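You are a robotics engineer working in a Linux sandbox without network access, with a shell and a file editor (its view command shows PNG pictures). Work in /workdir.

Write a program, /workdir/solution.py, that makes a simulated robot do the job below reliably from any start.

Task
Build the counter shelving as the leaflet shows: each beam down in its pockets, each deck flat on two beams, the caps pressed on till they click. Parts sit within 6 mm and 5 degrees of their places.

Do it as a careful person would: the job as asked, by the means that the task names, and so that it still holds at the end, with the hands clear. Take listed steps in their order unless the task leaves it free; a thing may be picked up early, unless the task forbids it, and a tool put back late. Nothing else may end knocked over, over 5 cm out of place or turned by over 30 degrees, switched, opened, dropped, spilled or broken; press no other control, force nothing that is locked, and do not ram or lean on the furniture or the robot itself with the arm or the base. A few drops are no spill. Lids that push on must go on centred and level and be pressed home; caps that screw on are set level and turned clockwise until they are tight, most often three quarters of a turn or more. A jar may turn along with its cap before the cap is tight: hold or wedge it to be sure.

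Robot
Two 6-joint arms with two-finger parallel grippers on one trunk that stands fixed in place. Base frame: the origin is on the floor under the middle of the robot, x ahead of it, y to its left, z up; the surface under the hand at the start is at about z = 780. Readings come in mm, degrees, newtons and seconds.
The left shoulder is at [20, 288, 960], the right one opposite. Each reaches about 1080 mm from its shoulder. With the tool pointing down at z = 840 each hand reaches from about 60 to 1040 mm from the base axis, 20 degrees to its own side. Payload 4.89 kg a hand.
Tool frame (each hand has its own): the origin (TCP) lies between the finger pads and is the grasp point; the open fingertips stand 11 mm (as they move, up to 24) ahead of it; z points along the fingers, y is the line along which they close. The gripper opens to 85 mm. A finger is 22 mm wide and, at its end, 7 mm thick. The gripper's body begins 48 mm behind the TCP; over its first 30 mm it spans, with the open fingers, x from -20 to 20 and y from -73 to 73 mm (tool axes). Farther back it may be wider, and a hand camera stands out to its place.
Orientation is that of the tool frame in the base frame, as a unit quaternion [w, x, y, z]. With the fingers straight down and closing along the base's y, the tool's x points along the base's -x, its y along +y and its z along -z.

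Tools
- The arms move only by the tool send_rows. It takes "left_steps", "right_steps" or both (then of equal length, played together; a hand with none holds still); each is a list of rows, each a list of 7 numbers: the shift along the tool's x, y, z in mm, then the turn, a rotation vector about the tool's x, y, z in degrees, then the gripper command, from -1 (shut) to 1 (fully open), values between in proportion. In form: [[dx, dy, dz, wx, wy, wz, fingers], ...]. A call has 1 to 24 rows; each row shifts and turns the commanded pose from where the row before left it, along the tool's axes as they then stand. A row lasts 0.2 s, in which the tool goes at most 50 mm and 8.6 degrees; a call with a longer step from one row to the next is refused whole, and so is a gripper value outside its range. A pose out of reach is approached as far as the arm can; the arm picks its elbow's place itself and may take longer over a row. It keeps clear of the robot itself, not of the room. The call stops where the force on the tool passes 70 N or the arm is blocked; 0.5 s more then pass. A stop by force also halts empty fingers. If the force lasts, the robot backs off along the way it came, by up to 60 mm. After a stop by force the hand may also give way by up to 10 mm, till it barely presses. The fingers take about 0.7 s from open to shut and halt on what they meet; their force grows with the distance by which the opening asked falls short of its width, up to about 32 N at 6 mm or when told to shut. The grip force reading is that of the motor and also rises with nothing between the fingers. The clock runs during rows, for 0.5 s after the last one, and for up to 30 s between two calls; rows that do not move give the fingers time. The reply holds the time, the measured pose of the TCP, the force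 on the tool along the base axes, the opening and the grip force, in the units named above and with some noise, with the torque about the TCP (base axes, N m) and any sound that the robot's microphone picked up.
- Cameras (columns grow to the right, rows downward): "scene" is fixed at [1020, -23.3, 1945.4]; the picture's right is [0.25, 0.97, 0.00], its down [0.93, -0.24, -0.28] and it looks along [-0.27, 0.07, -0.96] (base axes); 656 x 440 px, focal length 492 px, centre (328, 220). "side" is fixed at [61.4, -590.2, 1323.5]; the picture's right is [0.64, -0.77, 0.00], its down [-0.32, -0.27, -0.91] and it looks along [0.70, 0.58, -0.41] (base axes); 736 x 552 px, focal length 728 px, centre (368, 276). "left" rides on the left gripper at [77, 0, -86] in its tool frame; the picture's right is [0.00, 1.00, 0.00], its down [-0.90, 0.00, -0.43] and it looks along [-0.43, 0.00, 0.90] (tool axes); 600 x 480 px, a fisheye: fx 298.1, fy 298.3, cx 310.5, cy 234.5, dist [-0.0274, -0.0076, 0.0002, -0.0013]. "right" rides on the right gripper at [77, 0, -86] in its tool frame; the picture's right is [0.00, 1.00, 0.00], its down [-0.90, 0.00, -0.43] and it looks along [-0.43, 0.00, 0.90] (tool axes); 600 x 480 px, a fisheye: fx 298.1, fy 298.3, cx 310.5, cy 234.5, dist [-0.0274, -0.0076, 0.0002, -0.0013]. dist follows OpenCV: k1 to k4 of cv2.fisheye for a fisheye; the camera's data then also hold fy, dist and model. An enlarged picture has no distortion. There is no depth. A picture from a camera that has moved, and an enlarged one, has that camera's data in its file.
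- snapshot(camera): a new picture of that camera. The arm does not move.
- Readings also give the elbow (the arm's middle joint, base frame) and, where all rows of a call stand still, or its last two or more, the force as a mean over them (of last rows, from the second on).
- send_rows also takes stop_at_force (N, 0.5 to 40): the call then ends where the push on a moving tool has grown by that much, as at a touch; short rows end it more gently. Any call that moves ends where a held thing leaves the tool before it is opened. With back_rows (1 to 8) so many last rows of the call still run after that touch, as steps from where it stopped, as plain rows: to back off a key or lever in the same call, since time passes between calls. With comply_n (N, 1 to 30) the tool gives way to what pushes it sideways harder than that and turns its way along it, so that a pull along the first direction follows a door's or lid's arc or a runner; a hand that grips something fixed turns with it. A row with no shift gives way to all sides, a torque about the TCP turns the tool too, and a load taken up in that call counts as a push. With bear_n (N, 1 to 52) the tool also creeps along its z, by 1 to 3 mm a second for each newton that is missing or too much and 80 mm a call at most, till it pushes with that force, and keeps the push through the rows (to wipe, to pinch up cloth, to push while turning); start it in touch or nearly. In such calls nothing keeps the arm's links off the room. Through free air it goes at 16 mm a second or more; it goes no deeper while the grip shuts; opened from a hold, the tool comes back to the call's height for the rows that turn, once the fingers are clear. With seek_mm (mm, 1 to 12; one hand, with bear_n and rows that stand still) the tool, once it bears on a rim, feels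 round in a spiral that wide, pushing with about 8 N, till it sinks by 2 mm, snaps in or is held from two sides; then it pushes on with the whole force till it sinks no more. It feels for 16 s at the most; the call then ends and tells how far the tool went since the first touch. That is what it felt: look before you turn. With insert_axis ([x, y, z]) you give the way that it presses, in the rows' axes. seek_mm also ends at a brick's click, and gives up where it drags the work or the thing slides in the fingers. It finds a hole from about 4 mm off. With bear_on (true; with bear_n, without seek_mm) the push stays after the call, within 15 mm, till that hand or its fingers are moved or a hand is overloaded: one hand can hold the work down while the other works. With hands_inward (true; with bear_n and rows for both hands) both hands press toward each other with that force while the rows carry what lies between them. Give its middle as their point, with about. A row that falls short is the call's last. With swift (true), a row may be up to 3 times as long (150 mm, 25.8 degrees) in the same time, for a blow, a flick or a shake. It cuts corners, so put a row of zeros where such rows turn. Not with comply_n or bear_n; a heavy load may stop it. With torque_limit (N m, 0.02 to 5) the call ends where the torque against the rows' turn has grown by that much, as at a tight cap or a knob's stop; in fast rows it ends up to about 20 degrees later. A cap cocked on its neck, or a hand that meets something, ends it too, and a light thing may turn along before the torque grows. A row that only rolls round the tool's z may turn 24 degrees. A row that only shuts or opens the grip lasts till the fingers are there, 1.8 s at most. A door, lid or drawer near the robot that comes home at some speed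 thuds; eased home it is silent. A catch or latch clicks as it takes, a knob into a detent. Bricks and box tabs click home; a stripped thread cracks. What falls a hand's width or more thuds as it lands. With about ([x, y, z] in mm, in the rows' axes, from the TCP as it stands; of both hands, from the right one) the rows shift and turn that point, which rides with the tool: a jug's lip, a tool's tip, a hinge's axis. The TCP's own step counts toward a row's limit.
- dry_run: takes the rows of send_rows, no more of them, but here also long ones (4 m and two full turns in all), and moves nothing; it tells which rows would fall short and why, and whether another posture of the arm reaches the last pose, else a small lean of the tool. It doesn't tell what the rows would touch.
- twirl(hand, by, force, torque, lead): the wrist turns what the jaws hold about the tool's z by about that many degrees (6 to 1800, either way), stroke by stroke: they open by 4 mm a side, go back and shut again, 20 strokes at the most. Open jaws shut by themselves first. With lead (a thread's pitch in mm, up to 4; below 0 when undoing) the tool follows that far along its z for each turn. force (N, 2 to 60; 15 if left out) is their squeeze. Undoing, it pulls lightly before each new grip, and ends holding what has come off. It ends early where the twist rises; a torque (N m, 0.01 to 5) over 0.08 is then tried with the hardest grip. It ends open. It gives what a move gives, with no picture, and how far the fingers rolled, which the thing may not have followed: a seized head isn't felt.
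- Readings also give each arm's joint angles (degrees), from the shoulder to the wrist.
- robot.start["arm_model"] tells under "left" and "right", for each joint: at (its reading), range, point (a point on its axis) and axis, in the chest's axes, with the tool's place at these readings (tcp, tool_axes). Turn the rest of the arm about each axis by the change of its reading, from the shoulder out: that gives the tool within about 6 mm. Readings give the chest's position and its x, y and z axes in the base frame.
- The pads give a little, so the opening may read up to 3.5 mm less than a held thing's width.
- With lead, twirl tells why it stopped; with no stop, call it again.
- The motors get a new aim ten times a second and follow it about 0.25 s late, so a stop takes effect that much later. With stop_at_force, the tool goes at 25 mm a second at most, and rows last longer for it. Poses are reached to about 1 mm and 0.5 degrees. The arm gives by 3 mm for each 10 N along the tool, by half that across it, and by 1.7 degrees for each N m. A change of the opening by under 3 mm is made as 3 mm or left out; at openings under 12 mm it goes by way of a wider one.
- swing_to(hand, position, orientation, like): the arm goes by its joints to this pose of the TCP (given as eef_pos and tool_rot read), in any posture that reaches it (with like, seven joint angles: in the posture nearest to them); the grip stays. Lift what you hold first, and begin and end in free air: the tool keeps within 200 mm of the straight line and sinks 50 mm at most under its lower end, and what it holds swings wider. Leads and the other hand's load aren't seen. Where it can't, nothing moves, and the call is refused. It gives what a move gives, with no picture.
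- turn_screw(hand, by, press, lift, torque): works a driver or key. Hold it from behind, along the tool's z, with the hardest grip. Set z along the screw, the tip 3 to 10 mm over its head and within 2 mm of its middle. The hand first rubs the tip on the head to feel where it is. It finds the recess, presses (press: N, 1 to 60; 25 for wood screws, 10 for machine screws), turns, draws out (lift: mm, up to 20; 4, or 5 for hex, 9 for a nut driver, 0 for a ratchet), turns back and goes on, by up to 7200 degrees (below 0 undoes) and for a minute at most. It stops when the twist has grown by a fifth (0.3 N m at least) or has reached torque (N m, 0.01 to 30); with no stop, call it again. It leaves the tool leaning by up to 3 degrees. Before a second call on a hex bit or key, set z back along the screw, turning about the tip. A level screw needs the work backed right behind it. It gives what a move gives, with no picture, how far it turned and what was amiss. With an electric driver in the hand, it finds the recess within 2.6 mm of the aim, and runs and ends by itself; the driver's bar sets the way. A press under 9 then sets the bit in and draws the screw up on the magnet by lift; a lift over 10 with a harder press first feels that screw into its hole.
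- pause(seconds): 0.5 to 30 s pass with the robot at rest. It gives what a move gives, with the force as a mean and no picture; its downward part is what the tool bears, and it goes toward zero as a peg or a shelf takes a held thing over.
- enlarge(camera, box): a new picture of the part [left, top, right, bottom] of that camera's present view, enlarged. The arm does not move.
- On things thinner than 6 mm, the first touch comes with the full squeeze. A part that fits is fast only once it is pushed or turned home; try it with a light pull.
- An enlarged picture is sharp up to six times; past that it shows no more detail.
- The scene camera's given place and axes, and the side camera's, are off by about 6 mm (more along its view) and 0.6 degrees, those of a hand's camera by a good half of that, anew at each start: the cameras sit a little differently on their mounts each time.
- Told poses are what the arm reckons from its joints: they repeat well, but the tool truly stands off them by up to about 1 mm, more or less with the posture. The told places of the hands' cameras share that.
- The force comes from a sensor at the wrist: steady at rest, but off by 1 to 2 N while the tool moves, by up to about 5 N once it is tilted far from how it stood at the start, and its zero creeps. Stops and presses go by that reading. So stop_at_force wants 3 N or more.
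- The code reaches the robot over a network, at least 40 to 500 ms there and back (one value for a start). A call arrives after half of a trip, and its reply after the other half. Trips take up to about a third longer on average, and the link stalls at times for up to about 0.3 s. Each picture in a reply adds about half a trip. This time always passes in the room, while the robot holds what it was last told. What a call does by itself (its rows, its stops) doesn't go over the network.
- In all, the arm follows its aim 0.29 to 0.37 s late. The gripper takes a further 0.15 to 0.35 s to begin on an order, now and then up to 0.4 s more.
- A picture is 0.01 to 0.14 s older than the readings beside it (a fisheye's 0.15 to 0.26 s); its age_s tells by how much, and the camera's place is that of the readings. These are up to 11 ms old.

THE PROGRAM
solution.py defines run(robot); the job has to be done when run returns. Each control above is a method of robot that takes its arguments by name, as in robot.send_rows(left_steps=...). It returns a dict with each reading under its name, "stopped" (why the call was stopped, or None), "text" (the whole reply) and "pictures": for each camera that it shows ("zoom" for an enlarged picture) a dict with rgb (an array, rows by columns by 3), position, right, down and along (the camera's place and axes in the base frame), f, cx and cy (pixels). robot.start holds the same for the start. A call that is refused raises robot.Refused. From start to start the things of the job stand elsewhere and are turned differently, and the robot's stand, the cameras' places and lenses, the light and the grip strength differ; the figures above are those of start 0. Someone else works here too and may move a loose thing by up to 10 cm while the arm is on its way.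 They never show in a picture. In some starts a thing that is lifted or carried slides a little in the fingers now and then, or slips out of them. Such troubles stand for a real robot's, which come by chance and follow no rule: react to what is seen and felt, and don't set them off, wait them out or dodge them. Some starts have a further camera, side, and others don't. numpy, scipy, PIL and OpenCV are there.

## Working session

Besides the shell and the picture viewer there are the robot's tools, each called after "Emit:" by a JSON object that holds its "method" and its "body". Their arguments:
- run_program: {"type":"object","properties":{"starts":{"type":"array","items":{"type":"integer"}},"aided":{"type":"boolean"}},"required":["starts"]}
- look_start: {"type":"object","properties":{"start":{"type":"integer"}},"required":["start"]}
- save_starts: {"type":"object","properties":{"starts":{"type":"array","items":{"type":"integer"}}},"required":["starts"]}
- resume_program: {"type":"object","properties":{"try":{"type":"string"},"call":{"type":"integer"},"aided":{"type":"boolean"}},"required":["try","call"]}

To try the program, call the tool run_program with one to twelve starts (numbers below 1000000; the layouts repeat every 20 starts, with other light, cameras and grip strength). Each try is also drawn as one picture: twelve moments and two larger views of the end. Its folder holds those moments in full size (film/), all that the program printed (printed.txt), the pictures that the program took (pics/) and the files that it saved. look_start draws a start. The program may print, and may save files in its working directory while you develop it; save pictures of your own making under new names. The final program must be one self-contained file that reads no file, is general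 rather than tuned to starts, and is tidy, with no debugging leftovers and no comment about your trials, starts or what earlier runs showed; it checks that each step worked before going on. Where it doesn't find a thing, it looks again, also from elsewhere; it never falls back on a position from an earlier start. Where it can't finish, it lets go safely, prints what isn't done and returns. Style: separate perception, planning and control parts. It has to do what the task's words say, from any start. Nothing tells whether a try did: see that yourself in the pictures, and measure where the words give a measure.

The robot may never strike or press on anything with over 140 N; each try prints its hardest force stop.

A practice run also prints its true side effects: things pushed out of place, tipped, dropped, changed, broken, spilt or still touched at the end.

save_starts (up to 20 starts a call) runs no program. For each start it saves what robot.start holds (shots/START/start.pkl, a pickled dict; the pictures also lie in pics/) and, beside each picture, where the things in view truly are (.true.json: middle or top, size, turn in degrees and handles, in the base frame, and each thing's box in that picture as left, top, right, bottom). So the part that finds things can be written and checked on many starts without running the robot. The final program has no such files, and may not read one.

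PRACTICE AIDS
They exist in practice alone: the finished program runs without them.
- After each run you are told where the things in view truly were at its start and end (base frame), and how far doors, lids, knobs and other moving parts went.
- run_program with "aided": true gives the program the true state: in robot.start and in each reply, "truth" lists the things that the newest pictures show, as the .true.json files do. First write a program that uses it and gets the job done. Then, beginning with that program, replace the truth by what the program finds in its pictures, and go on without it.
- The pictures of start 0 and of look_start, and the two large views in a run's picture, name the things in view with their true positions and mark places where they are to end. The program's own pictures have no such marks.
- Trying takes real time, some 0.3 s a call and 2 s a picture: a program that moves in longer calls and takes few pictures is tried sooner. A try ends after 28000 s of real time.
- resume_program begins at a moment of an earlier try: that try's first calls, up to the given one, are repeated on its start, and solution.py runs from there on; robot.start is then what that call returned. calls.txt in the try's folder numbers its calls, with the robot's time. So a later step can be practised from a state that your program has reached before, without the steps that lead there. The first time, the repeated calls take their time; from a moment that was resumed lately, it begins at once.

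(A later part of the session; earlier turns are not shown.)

Emit:
{"method": "run_program", "body": {"starts": [10,11,12,13,14,15,16,17,18,19], "aided": true}}

```text
start 10: the program ran to its end; ended at 45 s after 26 calls; force stops 0; side effects: none; picture: runs/010_start10/film.png
truly, at the start (base frame, mm): shelving post middle [797.0, -368.0, 822.0], turned 25.0 degrees; shelving post middle [986.0, -267.0, 789.0], turned -116.0 degrees; shelving post middle [970.0, -479.0, 792.0], turned -159.0 degrees; shelving post middle [927.0, -105.0, 805.0], turned -53.0 degrees; shelving beam middle [781.0, -380.0, 799.0], turned -90.0 degrees; shelving beam middle [748.0, -380.0, 799.0], turned -90.0 degrees; shelving beam middle [714.0, -380.0, 799.0], turned -90.0 degrees; shelving beam middle [681.0, -380.0, 799.0], turned -90.0 degrees; shelving beam middle [648.0, -380.0, 799.0], turned -90.0 degrees; shelving beam middle [615.0, -380.0, 799.0], turned -90.0 degrees; shelving deck middle [653.0, 336.0, 806.0], turned -104.0 degrees; shelving deck middle [786.0, 344.0, 803.0], turned 91.0 degrees; shelving deck middle [913.0, 319.0, 806.0], turned 88.0 degrees; post cap middle [788.0, 211.0, 797.0], turned -42.0 degrees; post cap middle [574.0, 139.0, 790.0], turned -64.0 degrees; post cap middle [635.0, -232.0, 797.0], turned -90.0 degrees
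truly, at the end (base frame, mm): shelving post middle [797.0, -368.0, 822.0], turned 25.0 degrees; shelving post middle [986.0, -267.0, 789.0], turned -116.0 degrees; shelving post middle [970.0, -479.0, 792.0], turned -159.0 degrees; shelving post middle [927.0, -105.0, 805.0], turned -53.0 degrees; shelving beam middle [781.0, -380.0, 799.0], turned -90.0 degrees; shelving beam middle [748.0, -380.0, 799.0], turned -90.0 degrees; shelving beam middle [714.0, -380.0, 799.0], turned -90.0 degrees; shelving beam middle [681.0, -380.0, 799.0], turned -90.0 degrees; shelving beam middle [648.0, -380.0, 799.0], turned -90.0 degrees; shelving beam middle [615.0, -380.0, 799.0], turned -90.0 degrees; shelving deck middle [653.0, 336.0, 806.0], turned -104.0 degrees; shelving deck middle [786.0, 344.0, 803.0], turned 91.0 degrees; shelving deck middle [913.0, 319.0, 806.0], turned 88.0 degrees; post cap middle [788.0, 211.0, 797.0], turned -42.0 degrees; post cap middle [574.0, 139.0, 790.0], turned -64.0 degrees; post cap middle [635.0, -232.0, 797.0], turned -90.0 degrees

start 11: the program ran to its end; ended at 47 s after 26 calls; force stops 0; side effects: none; picture: runs/010_start11/film.png
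truly, at the start (base frame, mm): shelving post middle [734.0, -227.0, 821.0], turned 90.0 degrees; shelving post middle [998.0, -196.0, 787.0], turned 19.0 degrees; shelving post middle [951.0, -247.0, 905.0], turned 103.0 degrees; shelving post middle [925.0, -377.0, 795.0], turned -96.0 degrees; shelving beam middle [768.0, -277.0, 798.0], turned -90.0 degrees; shelving beam middle [747.0, -279.0, 799.0], turned -90.0 degrees; shelving beam middle [714.0, -279.0, 799.0], turned -90.0 degrees; shelving beam middle [681.0, -280.0, 799.0], turned -90.0 degrees; shelving beam middle [648.0, -280.0, 799.0], turned -90.0 degrees; shelving beam middle [571.0, -273.0, 786.0], turned -81.0 degrees; shelving deck middle [649.0, 375.0, 806.0], turned -90.0 degrees; shelving deck middle [759.0, 376.0, 806.0], turned -89.0 degrees; shelving deck middle [947.0, 408.0, 803.0], turned -151.0 degrees; post cap middle [621.0, 249.0, 797.0], turned -87.0 degrees; post cap middle [685.0, 249.0, 797.0], turned 15.0 degrees; post cap middle [636.0, -132.0, 797.0], turned -90.0 degrees
truly, at the end (base frame, mm): shelving post middle [734.0, -227.0, 821.0], turned 90.0 degrees; shelving post middle [998.0, -196.0, 787.0], turned 19.0 degrees; shelving post middle [951.0, -247.0, 905.0], turned 103.0 degrees; shelving post middle [925.0, -377.0, 795.0], turned -96.0 degrees; shelving beam middle [768.0, -277.0, 798.0], turned -90.0 degrees; shelving beam middle [747.0, -279.0, 799.0], turned -90.0 degrees; shelving beam middle [714.0, -279.0, 799.0], turned -90.0 degrees; shelving beam middle [681.0, -280.0, 799.0], turned -90.0 degrees; shelving beam middle [648.0, -280.0, 799.0], turned -90.0 degrees; shelving beam middle [571.0, -273.0, 786.0], turned -81.0 degrees; shelving deck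 middle [649.0, 375.0, 806.0], turned -90.0 degrees; shelving deck middle [759.0, 376.0, 806.0], turned -89.0 degrees; shelving deck middle [947.0, 408.0, 803.0], turned -151.0 degrees; post cap middle [621.0, 249.0, 797.0], turned -87.0 degrees; post cap middle [685.0, 249.0, 797.0], turned 15.0 degrees; post cap middle [636.0, -132.0, 797.0], turned -90.0 degrees

start 12: the program ran to its end; ended at 48 s after 26 calls; force stops 0; side effects: none; picture: runs/010_start12/film.png
truly, at the start (base frame, mm): shelving post middle [715.0, -258.0, 813.0], turned 78.0 degrees; shelving post middle [805.0, -376.0, 823.0], turned 46.0 degrees; shelving post middle [968.0, -363.0, 793.0], turned -146.0 degrees; shelving post middle [936.0, -131.0, 805.0], turned -46.0 degrees; shelving beam middle [780.0, -380.0, 799.0], turned -90.0 degrees; shelving beam middle [747.0, -380.0, 799.0], turned -90.0 degrees; shelving beam middle [714.0, -380.0, 799.0], turned -90.0 degrees; shelving beam middle [681.0, -380.0, 799.0], turned -90.0 degrees; shelving beam middle [648.0, -380.0, 799.0], turned -90.0 degrees; shelving beam middle [615.0, -380.0, 799.0], turned -90.0 degrees; shelving deck middle [659.0, 259.0, 806.0], turned 92.0 degrees; shelving deck middle [765.0, 275.0, 806.0], turned -90.0 degrees; shelving deck middle [922.0, 360.0, 803.0], turned 90.0 degrees; post cap middle [580.0, 128.0, 789.0], turned -70.0 degrees; post cap middle [638.0, 127.0, 797.0], turned 152.0 degrees; post cap middle [633.0, -234.0, 797.0], turned -93.0 degrees
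truly, at the end (base frame, mm): shelving post middle [715.0, -258.0, 813.0], turned 78.0 degrees; shelving post middle [805.0, -376.0, 823.0], turned 46.0 degrees; shelving post middle [968.0, -363.0, 793.0], turned -146.0 degrees; shelving post middle [936.0, -131.0, 805.0], turned -46.0 degrees; shelving beam middle [780.0, -380.0, 799.0], turned -90.0 degrees; shelving beam middle [747.0, -380.0, 799.0], turned -90.0 degrees; shelving beam middle [714.0, -380.0, 799.0], turned -90.0 degrees; shelving beam middle [681.0, -380.0, 799.0], turned -90.0 degrees; shelving beam middle [648.0, -380.0, 799.0], turned -90.0 degrees; shelving beam middle [615.0, -380.0, 799.0], turned -90.0 degrees; shelving deck middle [659.0, 259.0, 806.0], turned 92.0 degrees; shelving deck middle [765.0, 275.0, 806.0], turned -90.0 degrees; shelving deck middle [922.0, 360.0, 803.0], turned 90.0 degrees; post cap middle [580.0, 128.0, 789.0], turned -70.0 degrees; post cap middle [638.0, 127.0, 797.0], turned 152.0 degrees; post cap middle [633.0, -234.0, 797.0], turned -93.0 degrees

start 13: the program ran to its end; ended at 44 s after 26 calls; force stops 0; side effects: none; picture: runs/010_start13/film.png
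truly, at the start (base frame, mm): shelving post middle [974.0, -208.0, 913.0], turned -74.0 degrees; shelving post middle [918.0, -393.0, 795.0], turned 128.0 degrees; shelving post middle [1036.0, -100.0, 789.0], turned 44.0 degrees; shelving post middle [811.0, -186.0, 816.0], turned -122.0 degrees; shelving beam middle [830.0, -280.0, 799.0], turned -90.0 degrees; shelving beam middle [797.0, -280.0, 799.0], turned -90.0 degrees; shelving beam middle [764.0, -280.0, 799.0], turned -90.0 degrees; shelving beam middle [731.0, -280.0, 799.0], turned -90.0 degrees; shelving beam middle [698.0, -280.0, 799.0], turned -90.0 degrees; shelving beam middle [665.0, -280.0, 799.0], turned -90.0 degrees; shelving deck middle [699.0, 375.0, 806.0], turned -90.0 degrees; shelving deck middle [815.0, 375.0, 806.0], turned -90.0 degrees; shelving deck middle [968.0, 360.0, 803.0], turned 166.0 degrees; post cap middle [624.0, 246.0, 790.0], turned 78.0 degrees; post cap middle [698.0, 236.0, 797.0], turned -88.0 degrees; post cap middle [680.0, -131.0, 797.0], turned -102.0 degrees
truly, at the end (base frame, mm): shelving post middle [974.0, -208.0, 913.0], turned -74.0 degrees; shelving post middle [918.0, -393.0, 795.0], turned 128.0 degrees; shelving post middle [1036.0, -100.0, 789.0], turned 44.0 degrees; shelving post middle [811.0, -186.0, 816.0], turned -122.0 degrees; shelving beam middle [830.0, -280.0, 799.0], turned -90.0 degrees; shelving beam middle [797.0, -280.0, 799.0], turned -90.0 degrees; shelving beam middle [764.0, -280.0, 799.0], turned -90.0 degrees; shelving beam middle [731.0, -280.0, 799.0], turned -90.0 degrees; shelving beam middle [698.0, -280.0, 799.0], turned -90.0 degrees; shelving beam middle [665.0, -280.0, 799.0], turned -90.0 degrees; shelving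 deck middle [699.0, 375.0, 806.0], turned -90.0 degrees; shelving deck middle [815.0, 375.0, 806.0], turned -90.0 degrees; shelving deck middle [968.0, 360.0, 803.0], turned 166.0 degrees; post cap middle [624.0, 246.0, 790.0], turned 78.0 degrees; post cap middle [698.0, 236.0, 797.0], turned -88.0 degrees; post cap middle [680.0, -131.0, 797.0], turned -102.0 degrees

start 14: the program crashed; ended at 3 s after 1 calls; force stops 0; side effects: none; picture: runs/010_start14/film.png
truly, at the start (base frame, mm): shelving post middle [972.0, -374.0, 791.0], turned 16.0 degrees; shelving post middle [766.0, -185.0, 819.0], turned -1.0 degrees; shelving post middle [992.0, -86.0, 789.0], turned -152.0 degrees; shelving post middle [964.0, -219.0, 793.0], turned 34.0 degrees; shelving beam middle [781.0, -280.0, 799.0], turned -90.0 degrees; shelving beam middle [747.0, -280.0, 799.0], turned -90.0 degrees; shelving beam middle [714.0, -280.0, 799.0], turned -90.0 degrees; shelving beam middle [681.0, -280.0, 799.0], turned -90.0 degrees; shelving beam middle [648.0, -280.0, 799.0], turned -90.0 degrees; shelving beam middle [615.0, -280.0, 799.0], turned -90.0 degrees; shelving deck middle [649.0, 375.0, 806.0], turned -90.0 degrees; shelving deck middle [765.0, 375.0, 806.0], turned -90.0 degrees; shelving deck middle [961.0, 411.0, 803.0], turned 24.0 degrees; post cap middle [622.0, 235.0, 797.0], turned 30.0 degrees; post cap middle [681.0, 253.0, 797.0], turned 155.0 degrees; post cap middle [635.0, -132.0, 797.0], turned -90.0 degrees
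truly, at the end (base frame, mm): shelving post middle [972.0, -374.0, 791.0], turned 16.0 degrees; shelving post middle [766.0, -185.0, 819.0], turned -1.0 degrees; shelving post middle [992.0, -86.0, 789.0], turned -152.0 degrees; shelving post middle [964.0, -219.0, 793.0], turned 34.0 degrees; shelving beam middle [781.0, -280.0, 799.0], turned -90.0 degrees; shelving beam middle [747.0, -280.0, 799.0], turned -90.0 degrees; shelving beam middle [714.0, -280.0, 799.0], turned -90.0 degrees; shelving beam middle [681.0, -280.0, 799.0], turned -90.0 degrees; shelving beam middle [648.0, -280.0, 799.0], turned -90.0 degrees; shelving beam middle [615.0, -280.0, 799.0], turned -90.0 degrees; shelving deck middle [649.0, 375.0, 806.0], turned -90.0 degrees; shelving deck middle [765.0, 375.0, 806.0], turned -90.0 degrees; shelving deck middle [961.0, 411.0, 803.0], turned 24.0 degrees; post cap middle [622.0, 235.0, 797.0], turned 30.0 degrees; post cap middle [681.0, 253.0, 797.0], turned 155.0 degrees; post cap middle [635.0, -132.0, 797.0], turned -90.0 degrees
no path right (640, -40, 1180)
no path right (660, 110, 1170)
no path right (690, 420, 1170)
no path right (760, 660, 1140)
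no path right (870, 540, 1150)
no path right (780, 280, 1200)
Traceback (most recent call last):
  File "solution.py", line 787, in run
    a.follow(sp.path(a.q,sp.posture(pose((400,-s*450,1150),np.diag([-1.,1,-1])))))
    ~~~~~~~~^^^^^^^^^^^^^^^^^^^^^^^^^^^^^^^^^^^^^^^^^^^^^^^^^^^^^^^^^^^^^^^^^^^^^^
  File "solution.py", line 718, in follow
    fine = [self.kinematics.forward(a + (b - a) * t) for a, b in zip(points, points[1:])
                                                                             ~~~~~~^^^^
TypeError: 'NoneType' object is not subscriptable

start 15: the program ran to its end; ended at 48 s after 26 calls; force stops 0; side effects: none; picture: runs/010_start15/film.png
truly, at the start (base frame, mm): shelving post middle [852.0, -249.0, 808.0], turned 150.0 degrees; shelving post middle [812.0, -406.0, 824.0], turned 49.0 degrees; shelving post middle [714.0, -409.0, 817.0], turned 66.0 degrees; shelving post middle [1003.0, -198.0, 787.0], turned -3.0 degrees; shelving beam middle [780.0, -380.0, 799.0], turned -90.0 degrees; shelving beam middle [747.0, -380.0, 799.0], turned -90.0 degrees; shelving beam middle [714.0, -380.0, 799.0], turned -90.0 degrees; shelving beam middle [681.0, -380.0, 799.0], turned -90.0 degrees; shelving beam middle [648.0, -380.0, 799.0], turned -90.0 degrees; shelving beam middle [615.0, -380.0, 799.0], turned -90.0 degrees; shelving deck middle [646.0, 275.0, 806.0], turned -90.0 degrees; shelving deck middle [767.0, 368.0, 803.0], turned -78.0 degrees; shelving deck middle [949.0, 282.0, 803.0], turned -28.0 degrees; post cap middle [633.0, 132.0, 797.0], turned -90.0 degrees; post cap middle [671.0, 144.0, 797.0], turned -47.0 degrees; post cap middle [634.0, -232.0, 797.0], turned -90.0 degrees
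truly, at the end (base frame, mm): shelving post middle [852.0, -249.0, 808.0], turned 150.0 degrees; shelving post middle [812.0, -406.0, 824.0], turned 49.0 degrees; shelving post middle [714.0, -409.0, 817.0], turned 66.0 degrees; shelving post middle [1003.0, -198.0, 787.0], turned -3.0 degrees; shelving beam middle [780.0, -380.0, 799.0], turned -90.0 degrees; shelving beam middle [747.0, -380.0, 799.0], turned -90.0 degrees; shelving beam middle [714.0, -380.0, 799.0], turned -90.0 degrees; shelving beam middle [681.0, -380.0, 799.0], turned -90.0 degrees; shelving beam middle [648.0, -380.0, 799.0], turned -90.0 degrees; shelving beam middle [615.0, -380.0, 799.0], turned -90.0 degrees; shelving deck middle [646.0, 275.0, 806.0], turned -90.0 degrees; shelving deck middle [767.0, 368.0, 803.0], turned -78.0 degrees; shelving deck middle [949.0, 282.0, 803.0], turned -28.0 degrees; post cap middle [633.0, 132.0, 797.0], turned -90.0 degrees; post cap middle [671.0, 144.0, 797.0], turned -47.0 degrees; post cap middle [634.0, -232.0, 797.0], turned -90.0 degrees

start 16: the program ran to its end; ended at 52 s after 26 calls; force stops 0; side effects: none; picture: runs/010_start16/film.png
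truly, at the start (base frame, mm): shelving post middle [792.0, -171.0, 807.0], turned 95.0 degrees; shelving post middle [755.0, -410.0, 802.0], turned -179.0 degrees; shelving post middle [1047.0, -170.0, 789.0], turned -126.0 degrees; shelving post middle [867.0, -590.0, 796.0], turned 44.0 degrees; shelving beam middle [830.0, -280.0, 799.0], turned -90.0 degrees; shelving beam middle [797.0, -280.0, 799.0], turned -90.0 degrees; shelving beam middle [764.0, -280.0, 799.0], turned -90.0 degrees; shelving beam middle [731.0, -280.0, 799.0], turned -90.0 degrees; shelving beam middle [698.0, -280.0, 799.0], turned -90.0 degrees; shelving beam middle [664.0, -280.0, 799.0], turned -90.0 degrees; shelving deck middle [688.0, 394.0, 806.0], turned 77.0 degrees; shelving deck middle [815.0, 375.0, 806.0], turned -90.0 degrees; shelving deck middle [994.0, 442.0, 803.0], turned -147.0 degrees; post cap middle [685.0, 232.0, 797.0], turned -90.0 degrees; post cap middle [729.0, 223.0, 797.0], turned -39.0 degrees; post cap middle [685.0, -132.0, 797.0], turned -90.0 degrees
truly, at the end (base frame, mm): shelving post middle [792.0, -171.0, 807.0], turned 95.0 degrees; shelving post middle [755.0, -410.0, 802.0], turned -179.0 degrees; shelving post middle [1047.0, -170.0, 789.0], turned -126.0 degrees; shelving post middle [867.0, -590.0, 796.0], turned 44.0 degrees; shelving beam middle [830.0, -280.0, 799.0], turned -90.0 degrees; shelving beam middle [797.0, -280.0, 799.0], turned -90.0 degrees; shelving beam middle [764.0, -280.0, 799.0], turned -90.0 degrees; shelving beam middle [731.0, -280.0, 799.0], turned -90.0 degrees; shelving beam middle [698.0, -280.0, 799.0], turned -90.0 degrees; shelving beam middle [664.0, -280.0, 799.0], turned -90.0 degrees; shelving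 deck middle [688.0, 394.0, 806.0], turned 77.0 degrees; shelving deck middle [815.0, 375.0, 806.0], turned -90.0 degrees; shelving deck middle [994.0, 442.0, 803.0], turned -147.0 degrees; post cap middle [685.0, 232.0, 797.0], turned -90.0 degrees; post cap middle [729.0, 223.0, 797.0], turned -39.0 degrees; post cap middle [685.0, -132.0, 797.0], turned -90.0 degrees

start 17: the program ran to its end; ended at 50 s after 26 calls; force stops 0; side effects: none; picture: runs/010_start17/film.png
truly, at the start (base frame, mm): shelving post middle [1001.0, 71.0, 789.0], turned -127.0 degrees; shelving post middle [1033.0, -134.0, 804.0], turned 160.0 degrees; shelving post middle [978.0, -21.0, 789.0], turned 80.0 degrees; shelving post middle [950.0, -175.0, 794.0], turned -89.0 degrees; shelving beam middle [780.0, -180.0, 799.0], turned -90.0 degrees; shelving beam middle [747.0, -180.0, 799.0], turned -90.0 degrees; shelving beam middle [714.0, -180.0, 799.0], turned -90.0 degrees; shelving beam middle [681.0, -180.0, 799.0], turned -90.0 degrees; shelving beam middle [573.0, -141.0, 791.0], turned -92.0 degrees; shelving beam middle [615.0, -180.0, 799.0], turned -90.0 degrees; shelving deck middle [649.0, 475.0, 806.0], turned -90.0 degrees; shelving deck middle [765.0, 475.0, 806.0], turned -90.0 degrees; shelving deck middle [922.0, 491.0, 806.0], turned 53.0 degrees; post cap middle [635.0, 332.0, 797.0], turned -90.0 degrees; post cap middle [696.0, 350.0, 797.0], turned 25.0 degrees; post cap middle [635.0, -32.0, 797.0], turned -90.0 degrees
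truly, at the end (base frame, mm): shelving post middle [1001.0, 71.0, 789.0], turned -127.0 degrees; shelving post middle [1033.0, -134.0, 804.0], turned 160.0 degrees; shelving post middle [978.0, -21.0, 789.0], turned 80.0 degrees; shelving post middle [950.0, -175.0, 794.0], turned -89.0 degrees; shelving beam middle [780.0, -180.0, 799.0], turned -90.0 degrees; shelving beam middle [747.0, -180.0, 799.0], turned -90.0 degrees; shelving beam middle [714.0, -180.0, 799.0], turned -90.0 degrees; shelving beam middle [681.0, -180.0, 799.0], turned -90.0 degrees; shelving beam middle [573.0, -141.0, 791.0], turned -92.0 degrees; shelving beam middle [615.0, -180.0, 799.0], turned -90.0 degrees; shelving deck middle [649.0, 475.0, 806.0], turned -90.0 degrees; shelving deck middle [765.0, 475.0, 806.0], turned -90.0 degrees; shelving deck middle [922.0, 491.0, 806.0], turned 53.0 degrees; post cap middle [635.0, 332.0, 797.0], turned -90.0 degrees; post cap middle [696.0, 350.0, 797.0], turned 25.0 degrees; post cap middle [635.0, -32.0, 797.0], turned -90.0 degrees

start 18: the program ran to its end; ended at 43 s after 26 calls; force stops 0; side effects: none; picture: runs/010_start18/film.png
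truly, at the start (base frame, mm): shelving post middle [938.0, -149.0, 795.0], turned 109.0 degrees; shelving post middle [730.0, -277.0, 812.0], turned -148.0 degrees; shelving post middle [874.0, -137.0, 825.0], turned -149.0 degrees; shelving post middle [982.0, -289.0, 905.0], turned 144.0 degrees; shelving beam middle [779.0, -180.0, 799.0], turned -90.0 degrees; shelving beam middle [748.0, -180.0, 800.0], turned -90.0 degrees; shelving beam middle [713.0, -180.0, 799.0], turned -90.0 degrees; shelving beam middle [680.0, -180.0, 799.0], turned -90.0 degrees; shelving beam middle [647.0, -180.0, 799.0], turned -90.0 degrees; shelving beam middle [614.0, -180.0, 799.0], turned -90.0 degrees; shelving deck middle [646.0, 475.0, 806.0], turned -90.0 degrees; shelving deck middle [760.0, 476.0, 806.0], turned -90.0 degrees; shelving deck middle [948.0, 428.0, 803.0], turned -5.0 degrees; post cap middle [633.0, 332.0, 797.0], turned -90.0 degrees; post cap middle [577.0, 337.0, 793.0], turned -12.0 degrees; post cap middle [634.0, -32.0, 797.0], turned -90.0 degrees
truly, at the end (base frame, mm): shelving post middle [938.0, -149.0, 795.0], turned 109.0 degrees; shelving post middle [730.0, -277.0, 812.0], turned -148.0 degrees; shelving post middle [874.0, -137.0, 825.0], turned -149.0 degrees; shelving post middle [982.0, -289.0, 905.0], turned 144.0 degrees; shelving beam middle [779.0, -180.0, 799.0], turned -90.0 degrees; shelving beam middle [748.0, -180.0, 800.0], turned -90.0 degrees; shelving beam middle [713.0, -180.0, 799.0], turned -90.0 degrees; shelving beam middle [680.0, -180.0, 799.0], turned -90.0 degrees; shelving beam middle [647.0, -180.0, 799.0], turned -90.0 degrees; shelving beam middle [614.0, -180.0, 799.0], turned -90.0 degrees; shelving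 deck middle [646.0, 475.0, 806.0], turned -90.0 degrees; shelving deck middle [760.0, 476.0, 806.0], turned -90.0 degrees; shelving deck middle [948.0, 428.0, 803.0], turned -5.0 degrees; post cap middle [633.0, 332.0, 797.0], turned -90.0 degrees; post cap middle [577.0, 337.0, 793.0], turned -12.0 degrees; post cap middle [634.0, -32.0, 797.0], turned -90.0 degrees

start 19: the program ran to its end; ended at 45 s after 26 calls; force stops 0; side effects: none; picture: runs/010_start19/film.png
truly, at the start (base frame, mm): shelving post middle [856.0, -157.0, 811.0], turned -156.0 degrees; shelving post middle [765.0, -250.0, 816.0], turned 179.0 degrees; shelving post middle [859.0, -264.0, 913.0], turned 96.0 degrees; shelving beam middle [780.0, -280.0, 799.0], turned -90.0 degrees; shelving beam middle [747.0, -280.0, 799.0], turned -90.0 degrees; shelving beam middle [715.0, -280.0, 799.0], turned -90.0 degrees; shelving beam middle [682.0, -280.0, 799.0], turned -90.0 degrees; shelving beam middle [649.0, -280.0, 799.0], turned -90.0 degrees; shelving beam middle [615.0, -280.0, 799.0], turned -90.0 degrees; shelving deck middle [657.0, 407.0, 806.0], turned 92.0 degrees; shelving deck middle [759.0, 376.0, 806.0], turned -90.0 degrees; shelving deck middle [949.0, 380.0, 805.0], turned 98.0 degrees; post cap middle [578.0, 234.0, 790.0], turned 105.0 degrees; post cap middle [697.0, 232.0, 797.0], turned -90.0 degrees; post cap middle [634.0, -132.0, 797.0], turned -90.0 degrees; post cap middle [699.0, -132.0, 797.0], turned -90.0 degrees
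truly, at the end (base frame, mm): shelving post middle [856.0, -157.0, 811.0], turned -156.0 degrees; shelving post middle [765.0, -250.0, 816.0], turned 179.0 degrees; shelving post middle [859.0, -264.0, 913.0], turned 96.0 degrees; shelving beam middle [780.0, -280.0, 799.0], turned -90.0 degrees; shelving beam middle [747.0, -280.0, 799.0], turned -90.0 degrees; shelving beam middle [715.0, -280.0, 799.0], turned -90.0 degrees; shelving beam middle [682.0, -280.0, 799.0], turned -90.0 degrees; shelving beam middle [649.0, -280.0, 799.0], turned -90.0 degrees; shelving beam middle [615.0, -280.0, 799.0], turned -90.0 degrees; shelving deck middle [657.0, 407.0, 806.0], turned 92.0 degrees; shelving deck middle [759.0, 376.0, 806.0], turned -90.0 degrees; shelving deck middle [949.0, 380.0, 805.0], turned 98.0 degrees; post cap middle [578.0, 234.0, 790.0], turned 105.0 degrees; post cap middle [697.0, 232.0, 797.0], turned -90.0 degrees; post cap middle [634.0, -132.0, 797.0], turned -90.0 degrees; post cap middle [699.0, -132.0, 797.0], turned -90.0 degrees
```

```bash
cd /workdir && ls runs
```

```text
002_start0
003_start7
005_start0
006_start0
007_start0
007_start19
008_start0
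008_start7
009_start0
009_start1
009_start2
009_start3
009_start4
009_start5
009_start6
009_start7
009_start8
009_start9
010_start10
010_start11
010_start12
010_start13
010_start14
010_start15
010_start16
010_start17
010_start18
010_start19
```

```bash
cd /workdir && python3 - <<'EOF'
import pickle,glob,numpy as np
for k in list(range(22))+[27,39,47,1019]:
    s=pickle.load(open(f'shots/{k}/start.pkl','rb'))
    print(k,s['right_eef_pos'],s['right_tool_rot'],s['right_joint angles'],'|',s['left_eef_pos'],s['left_joint angles'],s['chest position'],'side' in s['pictures'])
EOF
cat runs/010_start14/calls.txt | head; python3 -c "
import pickle
t=pickle.load(open('/workdir/runs/009_start0/truth.pkl','rb'));print(t[1][:2],len(t))"
```

```text
0 [551.5, -318.9, 1141.7] [0.0, 0.0, 1.0, 0.0] [-3.8, -1.1, 0.0, 91.3, 90.2, 90.0, -3.8] | [544.3, 133.6, 1148.6] [16.8, 7.3, 0.0, 81.3, 88.7, 90.0, 16.8] [0.0, 0.0, 959.9] True
1 [483.1, -283.8, 1174.4] [0.0, 0.0, 1.0, 0.0] [0.3, -9.0, 0.0, 93.6, 84.6, 90.0, 0.3] | [468.5, 74.5, 1143.9] [25.7, 3.5, 0.0, 86.3, 89.8, 90.0, 25.7] [0.0, -0.0, 960.1] True
2 [522.1, -346.0, 1148.3] [0.0, 0.0, 1.0, 0.0] [-7.6, -5.9, 0.0, 94.8, 88.9, 90.0, -7.5] | [534.4, 170.3, 1159.7] [13.3, 3.6, 0.0, 83.8, 87.6, 90.0, 13.3] [-0.1, 0.0, 960.0] True
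3 [543.2, -275.5, 1180.4] [0.0, 0.001, 1.0, 0.0] [1.2, -0.5, 0.0, 85.1, 84.6, 90.0, 1.3] | [535.3, 166.7, 1172.5] [13.6, 4.1, 0.0, 81.4, 85.6, 90.0, 13.6] [0.1, -0.0, 959.9] True
4 [647.9, -457.2, 1097.9] [0.0, 0.0, 1.0, 0.0] [-16.7, 11.3, 0.0, 84.0, 95.4, 90.0, -16.7] | [463.8, 96.0, 1176.3] [23.7, 1.2, 0.0, 83.9, 85.2, 90.0, 23.7] [-0.1, 0.1, 959.8] True
5 [572.5, -353.1, 1092.7] [0.0, 0.0, 1.0, 0.0] [-7.6, 1.4, 0.0, 96.0, 97.4, 90.0, -7.6] | [541.8, 144.2, 1103.0] [15.8, 6.5, 0.0, 89.0, 95.5, 90.0, 15.8] [-0.1, 0.0, 960.1] True
6 [590.8, -418.7, 1071.9] [0.0, 0.002, 1.0, 0.002] [-14.6, 3.7, 0.0, 96.6, 100.3, 89.8, -14.4] | [543.8, 136.0, 1049.4] [16.6, 8.5, 0.0, 94.7, 103.2, 90.0, 16.6] [0.0, 0.1, 960.0] True
7 [641.1, -313.9, 1094.7] [0.0, 0.001, 1.0, 0.0] [-2.7, 11.6, 0.0, 84.2, 95.8, 90.0, -2.7] | [585.3, 164.4, 1090.2] [12.7, 10.7, 0.0, 85.9, 96.6, 90.0, 12.5] [-0.0, -0.0, 960.3] True
8 [517.8, -315.8, 1118.6] [-0.001, 0.0, 1.0, 0.0] [-3.8, -5.5, 0.0, 98.8, 93.1, 90.0, -3.7] | [534.4, 171.4, 1105.7] [13.2, 3.8, 0.0, 91.6, 95.4, 90.0, 13.3] [-0.1, 0.1, 959.9] True
9 [575.5, -363.3, 1180.3] [0.001, -0.001, 1.0, -0.002] [-8.5, 1.5, 0.0, 83.1, 84.6, 90.2, -8.6] | [549.1, 113.5, 1083.5] [18.6, 9.8, 0.0, 88.0, 97.8, 90.0, 18.6] [-0.0, 0.0, 960.2] True
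10 [558.4, -364.7, 1112.9] [0.0, 0.0, 1.0, 0.0] [-9.2, -1.0, 0.0, 95.4, 94.4, 90.0, -9.2] | [386.7, 32.0, 1185.3] [34.6, -0.1, 0.0, 83.9, 83.8, 90.0, 34.6] [0.0, -0.0, 960.0] True
11 [530.0, -334.3, 1124.2] [0.001, -0.002, 1.0, 0.001] [-6.0, -4.5, 0.0, 97.1, 92.6, 89.9, -6.2] | [534.3, 168.8, 1145.0] [13.4, 3.7, 0.0, 85.9, 89.6, 89.9, 13.4] [-0.0, 0.0, 959.9] True
12 [622.6, -485.5, 1121.8] [0.001, 0.001, 1.0, 0.0] [-20.3, 7.9, 0.0, 84.7, 92.7, 89.9, -20.2] | [540.5, 149.2, 1166.9] [15.3, 5.9, 0.0, 80.3, 86.2, 90.0, 15.3] [-0.0, -0.0, 960.0] True
13 [489.8, -271.9, 1151.2] [0.001, -0.001, 1.0, 0.001] [1.8, -7.8, 0.0, 96.1, 88.4, 89.9, 1.8] | [586.4, 123.3, 1099.1] [16.6, 13.4, 0.0, 81.3, 94.6, 90.0, 16.6] [-0.0, 0.1, 960.1] True
14 [674.0, -416.8, 1051.3] [0.0, 0.0, 1.0, 0.0] [-12.3, 15.6, 0.0, 85.5, 101.2, 90.0, -12.3] | [541.3, 145.2, 1119.9] [15.7, 6.3, 0.0, 86.7, 92.9, 90.0, 15.7] [0.2, -0.0, 960.0] True
15 [634.1, -481.6, 1115.5] [0.0, 0.001, 1.0, 0.0] [-19.5, 9.6, 0.0, 83.6, 93.1, 90.0, -19.5] | [541.3, 145.1, 1105.1] [15.7, 6.4, 0.0, 88.7, 95.2, 90.0, 15.7] [0.0, 0.0, 960.3] True
16 [499.1, -353.3, 1086.8] [0.0, 0.0, 1.0, 0.0] [-8.9, -8.8, 0.0, 106.3, 97.5, 90.0, -8.9] | [543.6, 137.6, 1161.1] [16.4, 7.0, 0.0, 79.9, 86.9, 90.0, 16.4] [-0.0, -0.1, 959.9] True
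17 [531.0, -181.3, 1128.8] [0.0, 0.002, 1.0, 0.0] [12.2, 2.6, 0.0, 89.4, 92.0, 90.0, 12.3] | [644.8, 269.2, 1071.0] [1.7, 13.8, 0.0, 84.9, 98.8, 90.0, 1.6] [-0.0, 0.0, 959.9] True
18 [516.7, -218.3, 1119.9] [0.001, 0.001, 1.0, 0.001] [8.3, -1.5, 0.0, 94.8, 93.4, 89.9, 8.3] | [664.0, 307.3, 1100.4] [-2.0, 14.8, 0.0, 79.4, 94.2, 90.0, -2.1] [0.1, -0.0, 960.0] True
19 [528.5, -321.7, 1167.5] [0.0, 0.001, 1.0, 0.0] [-4.4, -4.2, 0.0, 90.4, 86.2, 90.0, -4.3] | [542.1, 143.2, 1106.4] [15.9, 6.6, 0.0, 88.4, 95.0, 90.0, 15.9] [0.1, 0.1, 960.0] True
20 [490.7, -271.1, 1184.4] [0.0, 0.0, 1.0, 0.0] [2.0, -7.3, 0.0, 90.7, 83.5, 90.0, 2.0] | [460.4, 114.5, 1170.6] [21.9, -0.8, 0.0, 86.7, 86.0, 90.0, 21.9] [-0.3, 0.1, 960.0] True
21 [528.4, -342.8, 1137.8] [0.0, 0.0, 1.0, 0.0] [-7.0, -4.9, 0.0, 95.5, 90.5, 90.0, -7.0] | [550.4, 108.7, 1109.1] [19.1, 10.0, 0.0, 84.0, 94.1, 90.0, 18.9] [0.1, -0.2, 960.1] True
27 [580.3, -317.7, 1097.7] [0.001, 0.001, 1.0, -0.001] [-3.5, 3.2, 0.0, 93.4, 96.7, 90.1, -3.4] | [627.8, 211.9, 1111.7] [7.3, 13.4, 0.0, 79.5, 92.8, 90.0, 7.3] [0.0, 0.1, 959.9] True
39 [535.7, -355.8, 1100.2] [0.0, 0.0, 1.0, 0.0] [-8.5, -3.9, 0.0, 100.0, 96.1, 90.0, -8.5] | [547.6, 120.2, 1129.7] [18.1, 8.7, 0.0, 82.5, 91.2, 90.0, 18.1] [0.1, -0.0, 959.9] True
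47 [603.0, -392.1, 1080.2] [0.001, 0.001, 1.0, -0.001] [-11.3, 5.3, 0.0, 93.6, 99.1, 90.0, -11.2] | [539.0, 154.4, 1087.8] [14.8, 5.7, 0.0, 92.1, 97.8, 90.0, 14.8] [-0.0, -0.1, 960.0] True
1019 [500.6, -252.3, 1099.4] [0.0, 0.001, 1.0, 0.001] [4.3, -5.1, 0.0, 101.3, 96.2, 89.9, 4.4] | [618.5, 220.7, 1088.7] [6.5, 11.9, 0.0, 84.6, 96.5, 90.0, 6.5] [-0.1, 0.0, 960.0] True
1 2.9 s send_rows
[{'name': 'shelving post', 'centre': [956.0, -131.0, 794.0], 'size': [44.0, 14.0, 250.0], 'yaw': -108.0, 'tilt': 87, 'foot_top_z': [780.0, 808.0]}, {'name': 'shelving post', 'centre': [980.0, 3.0, 789.0], 'size': [44.0, 14.0, 250.0], 'yaw': -117.0, 'tilt': 89, 'foot_top_z': [780.0, 799.0]}] 12
```

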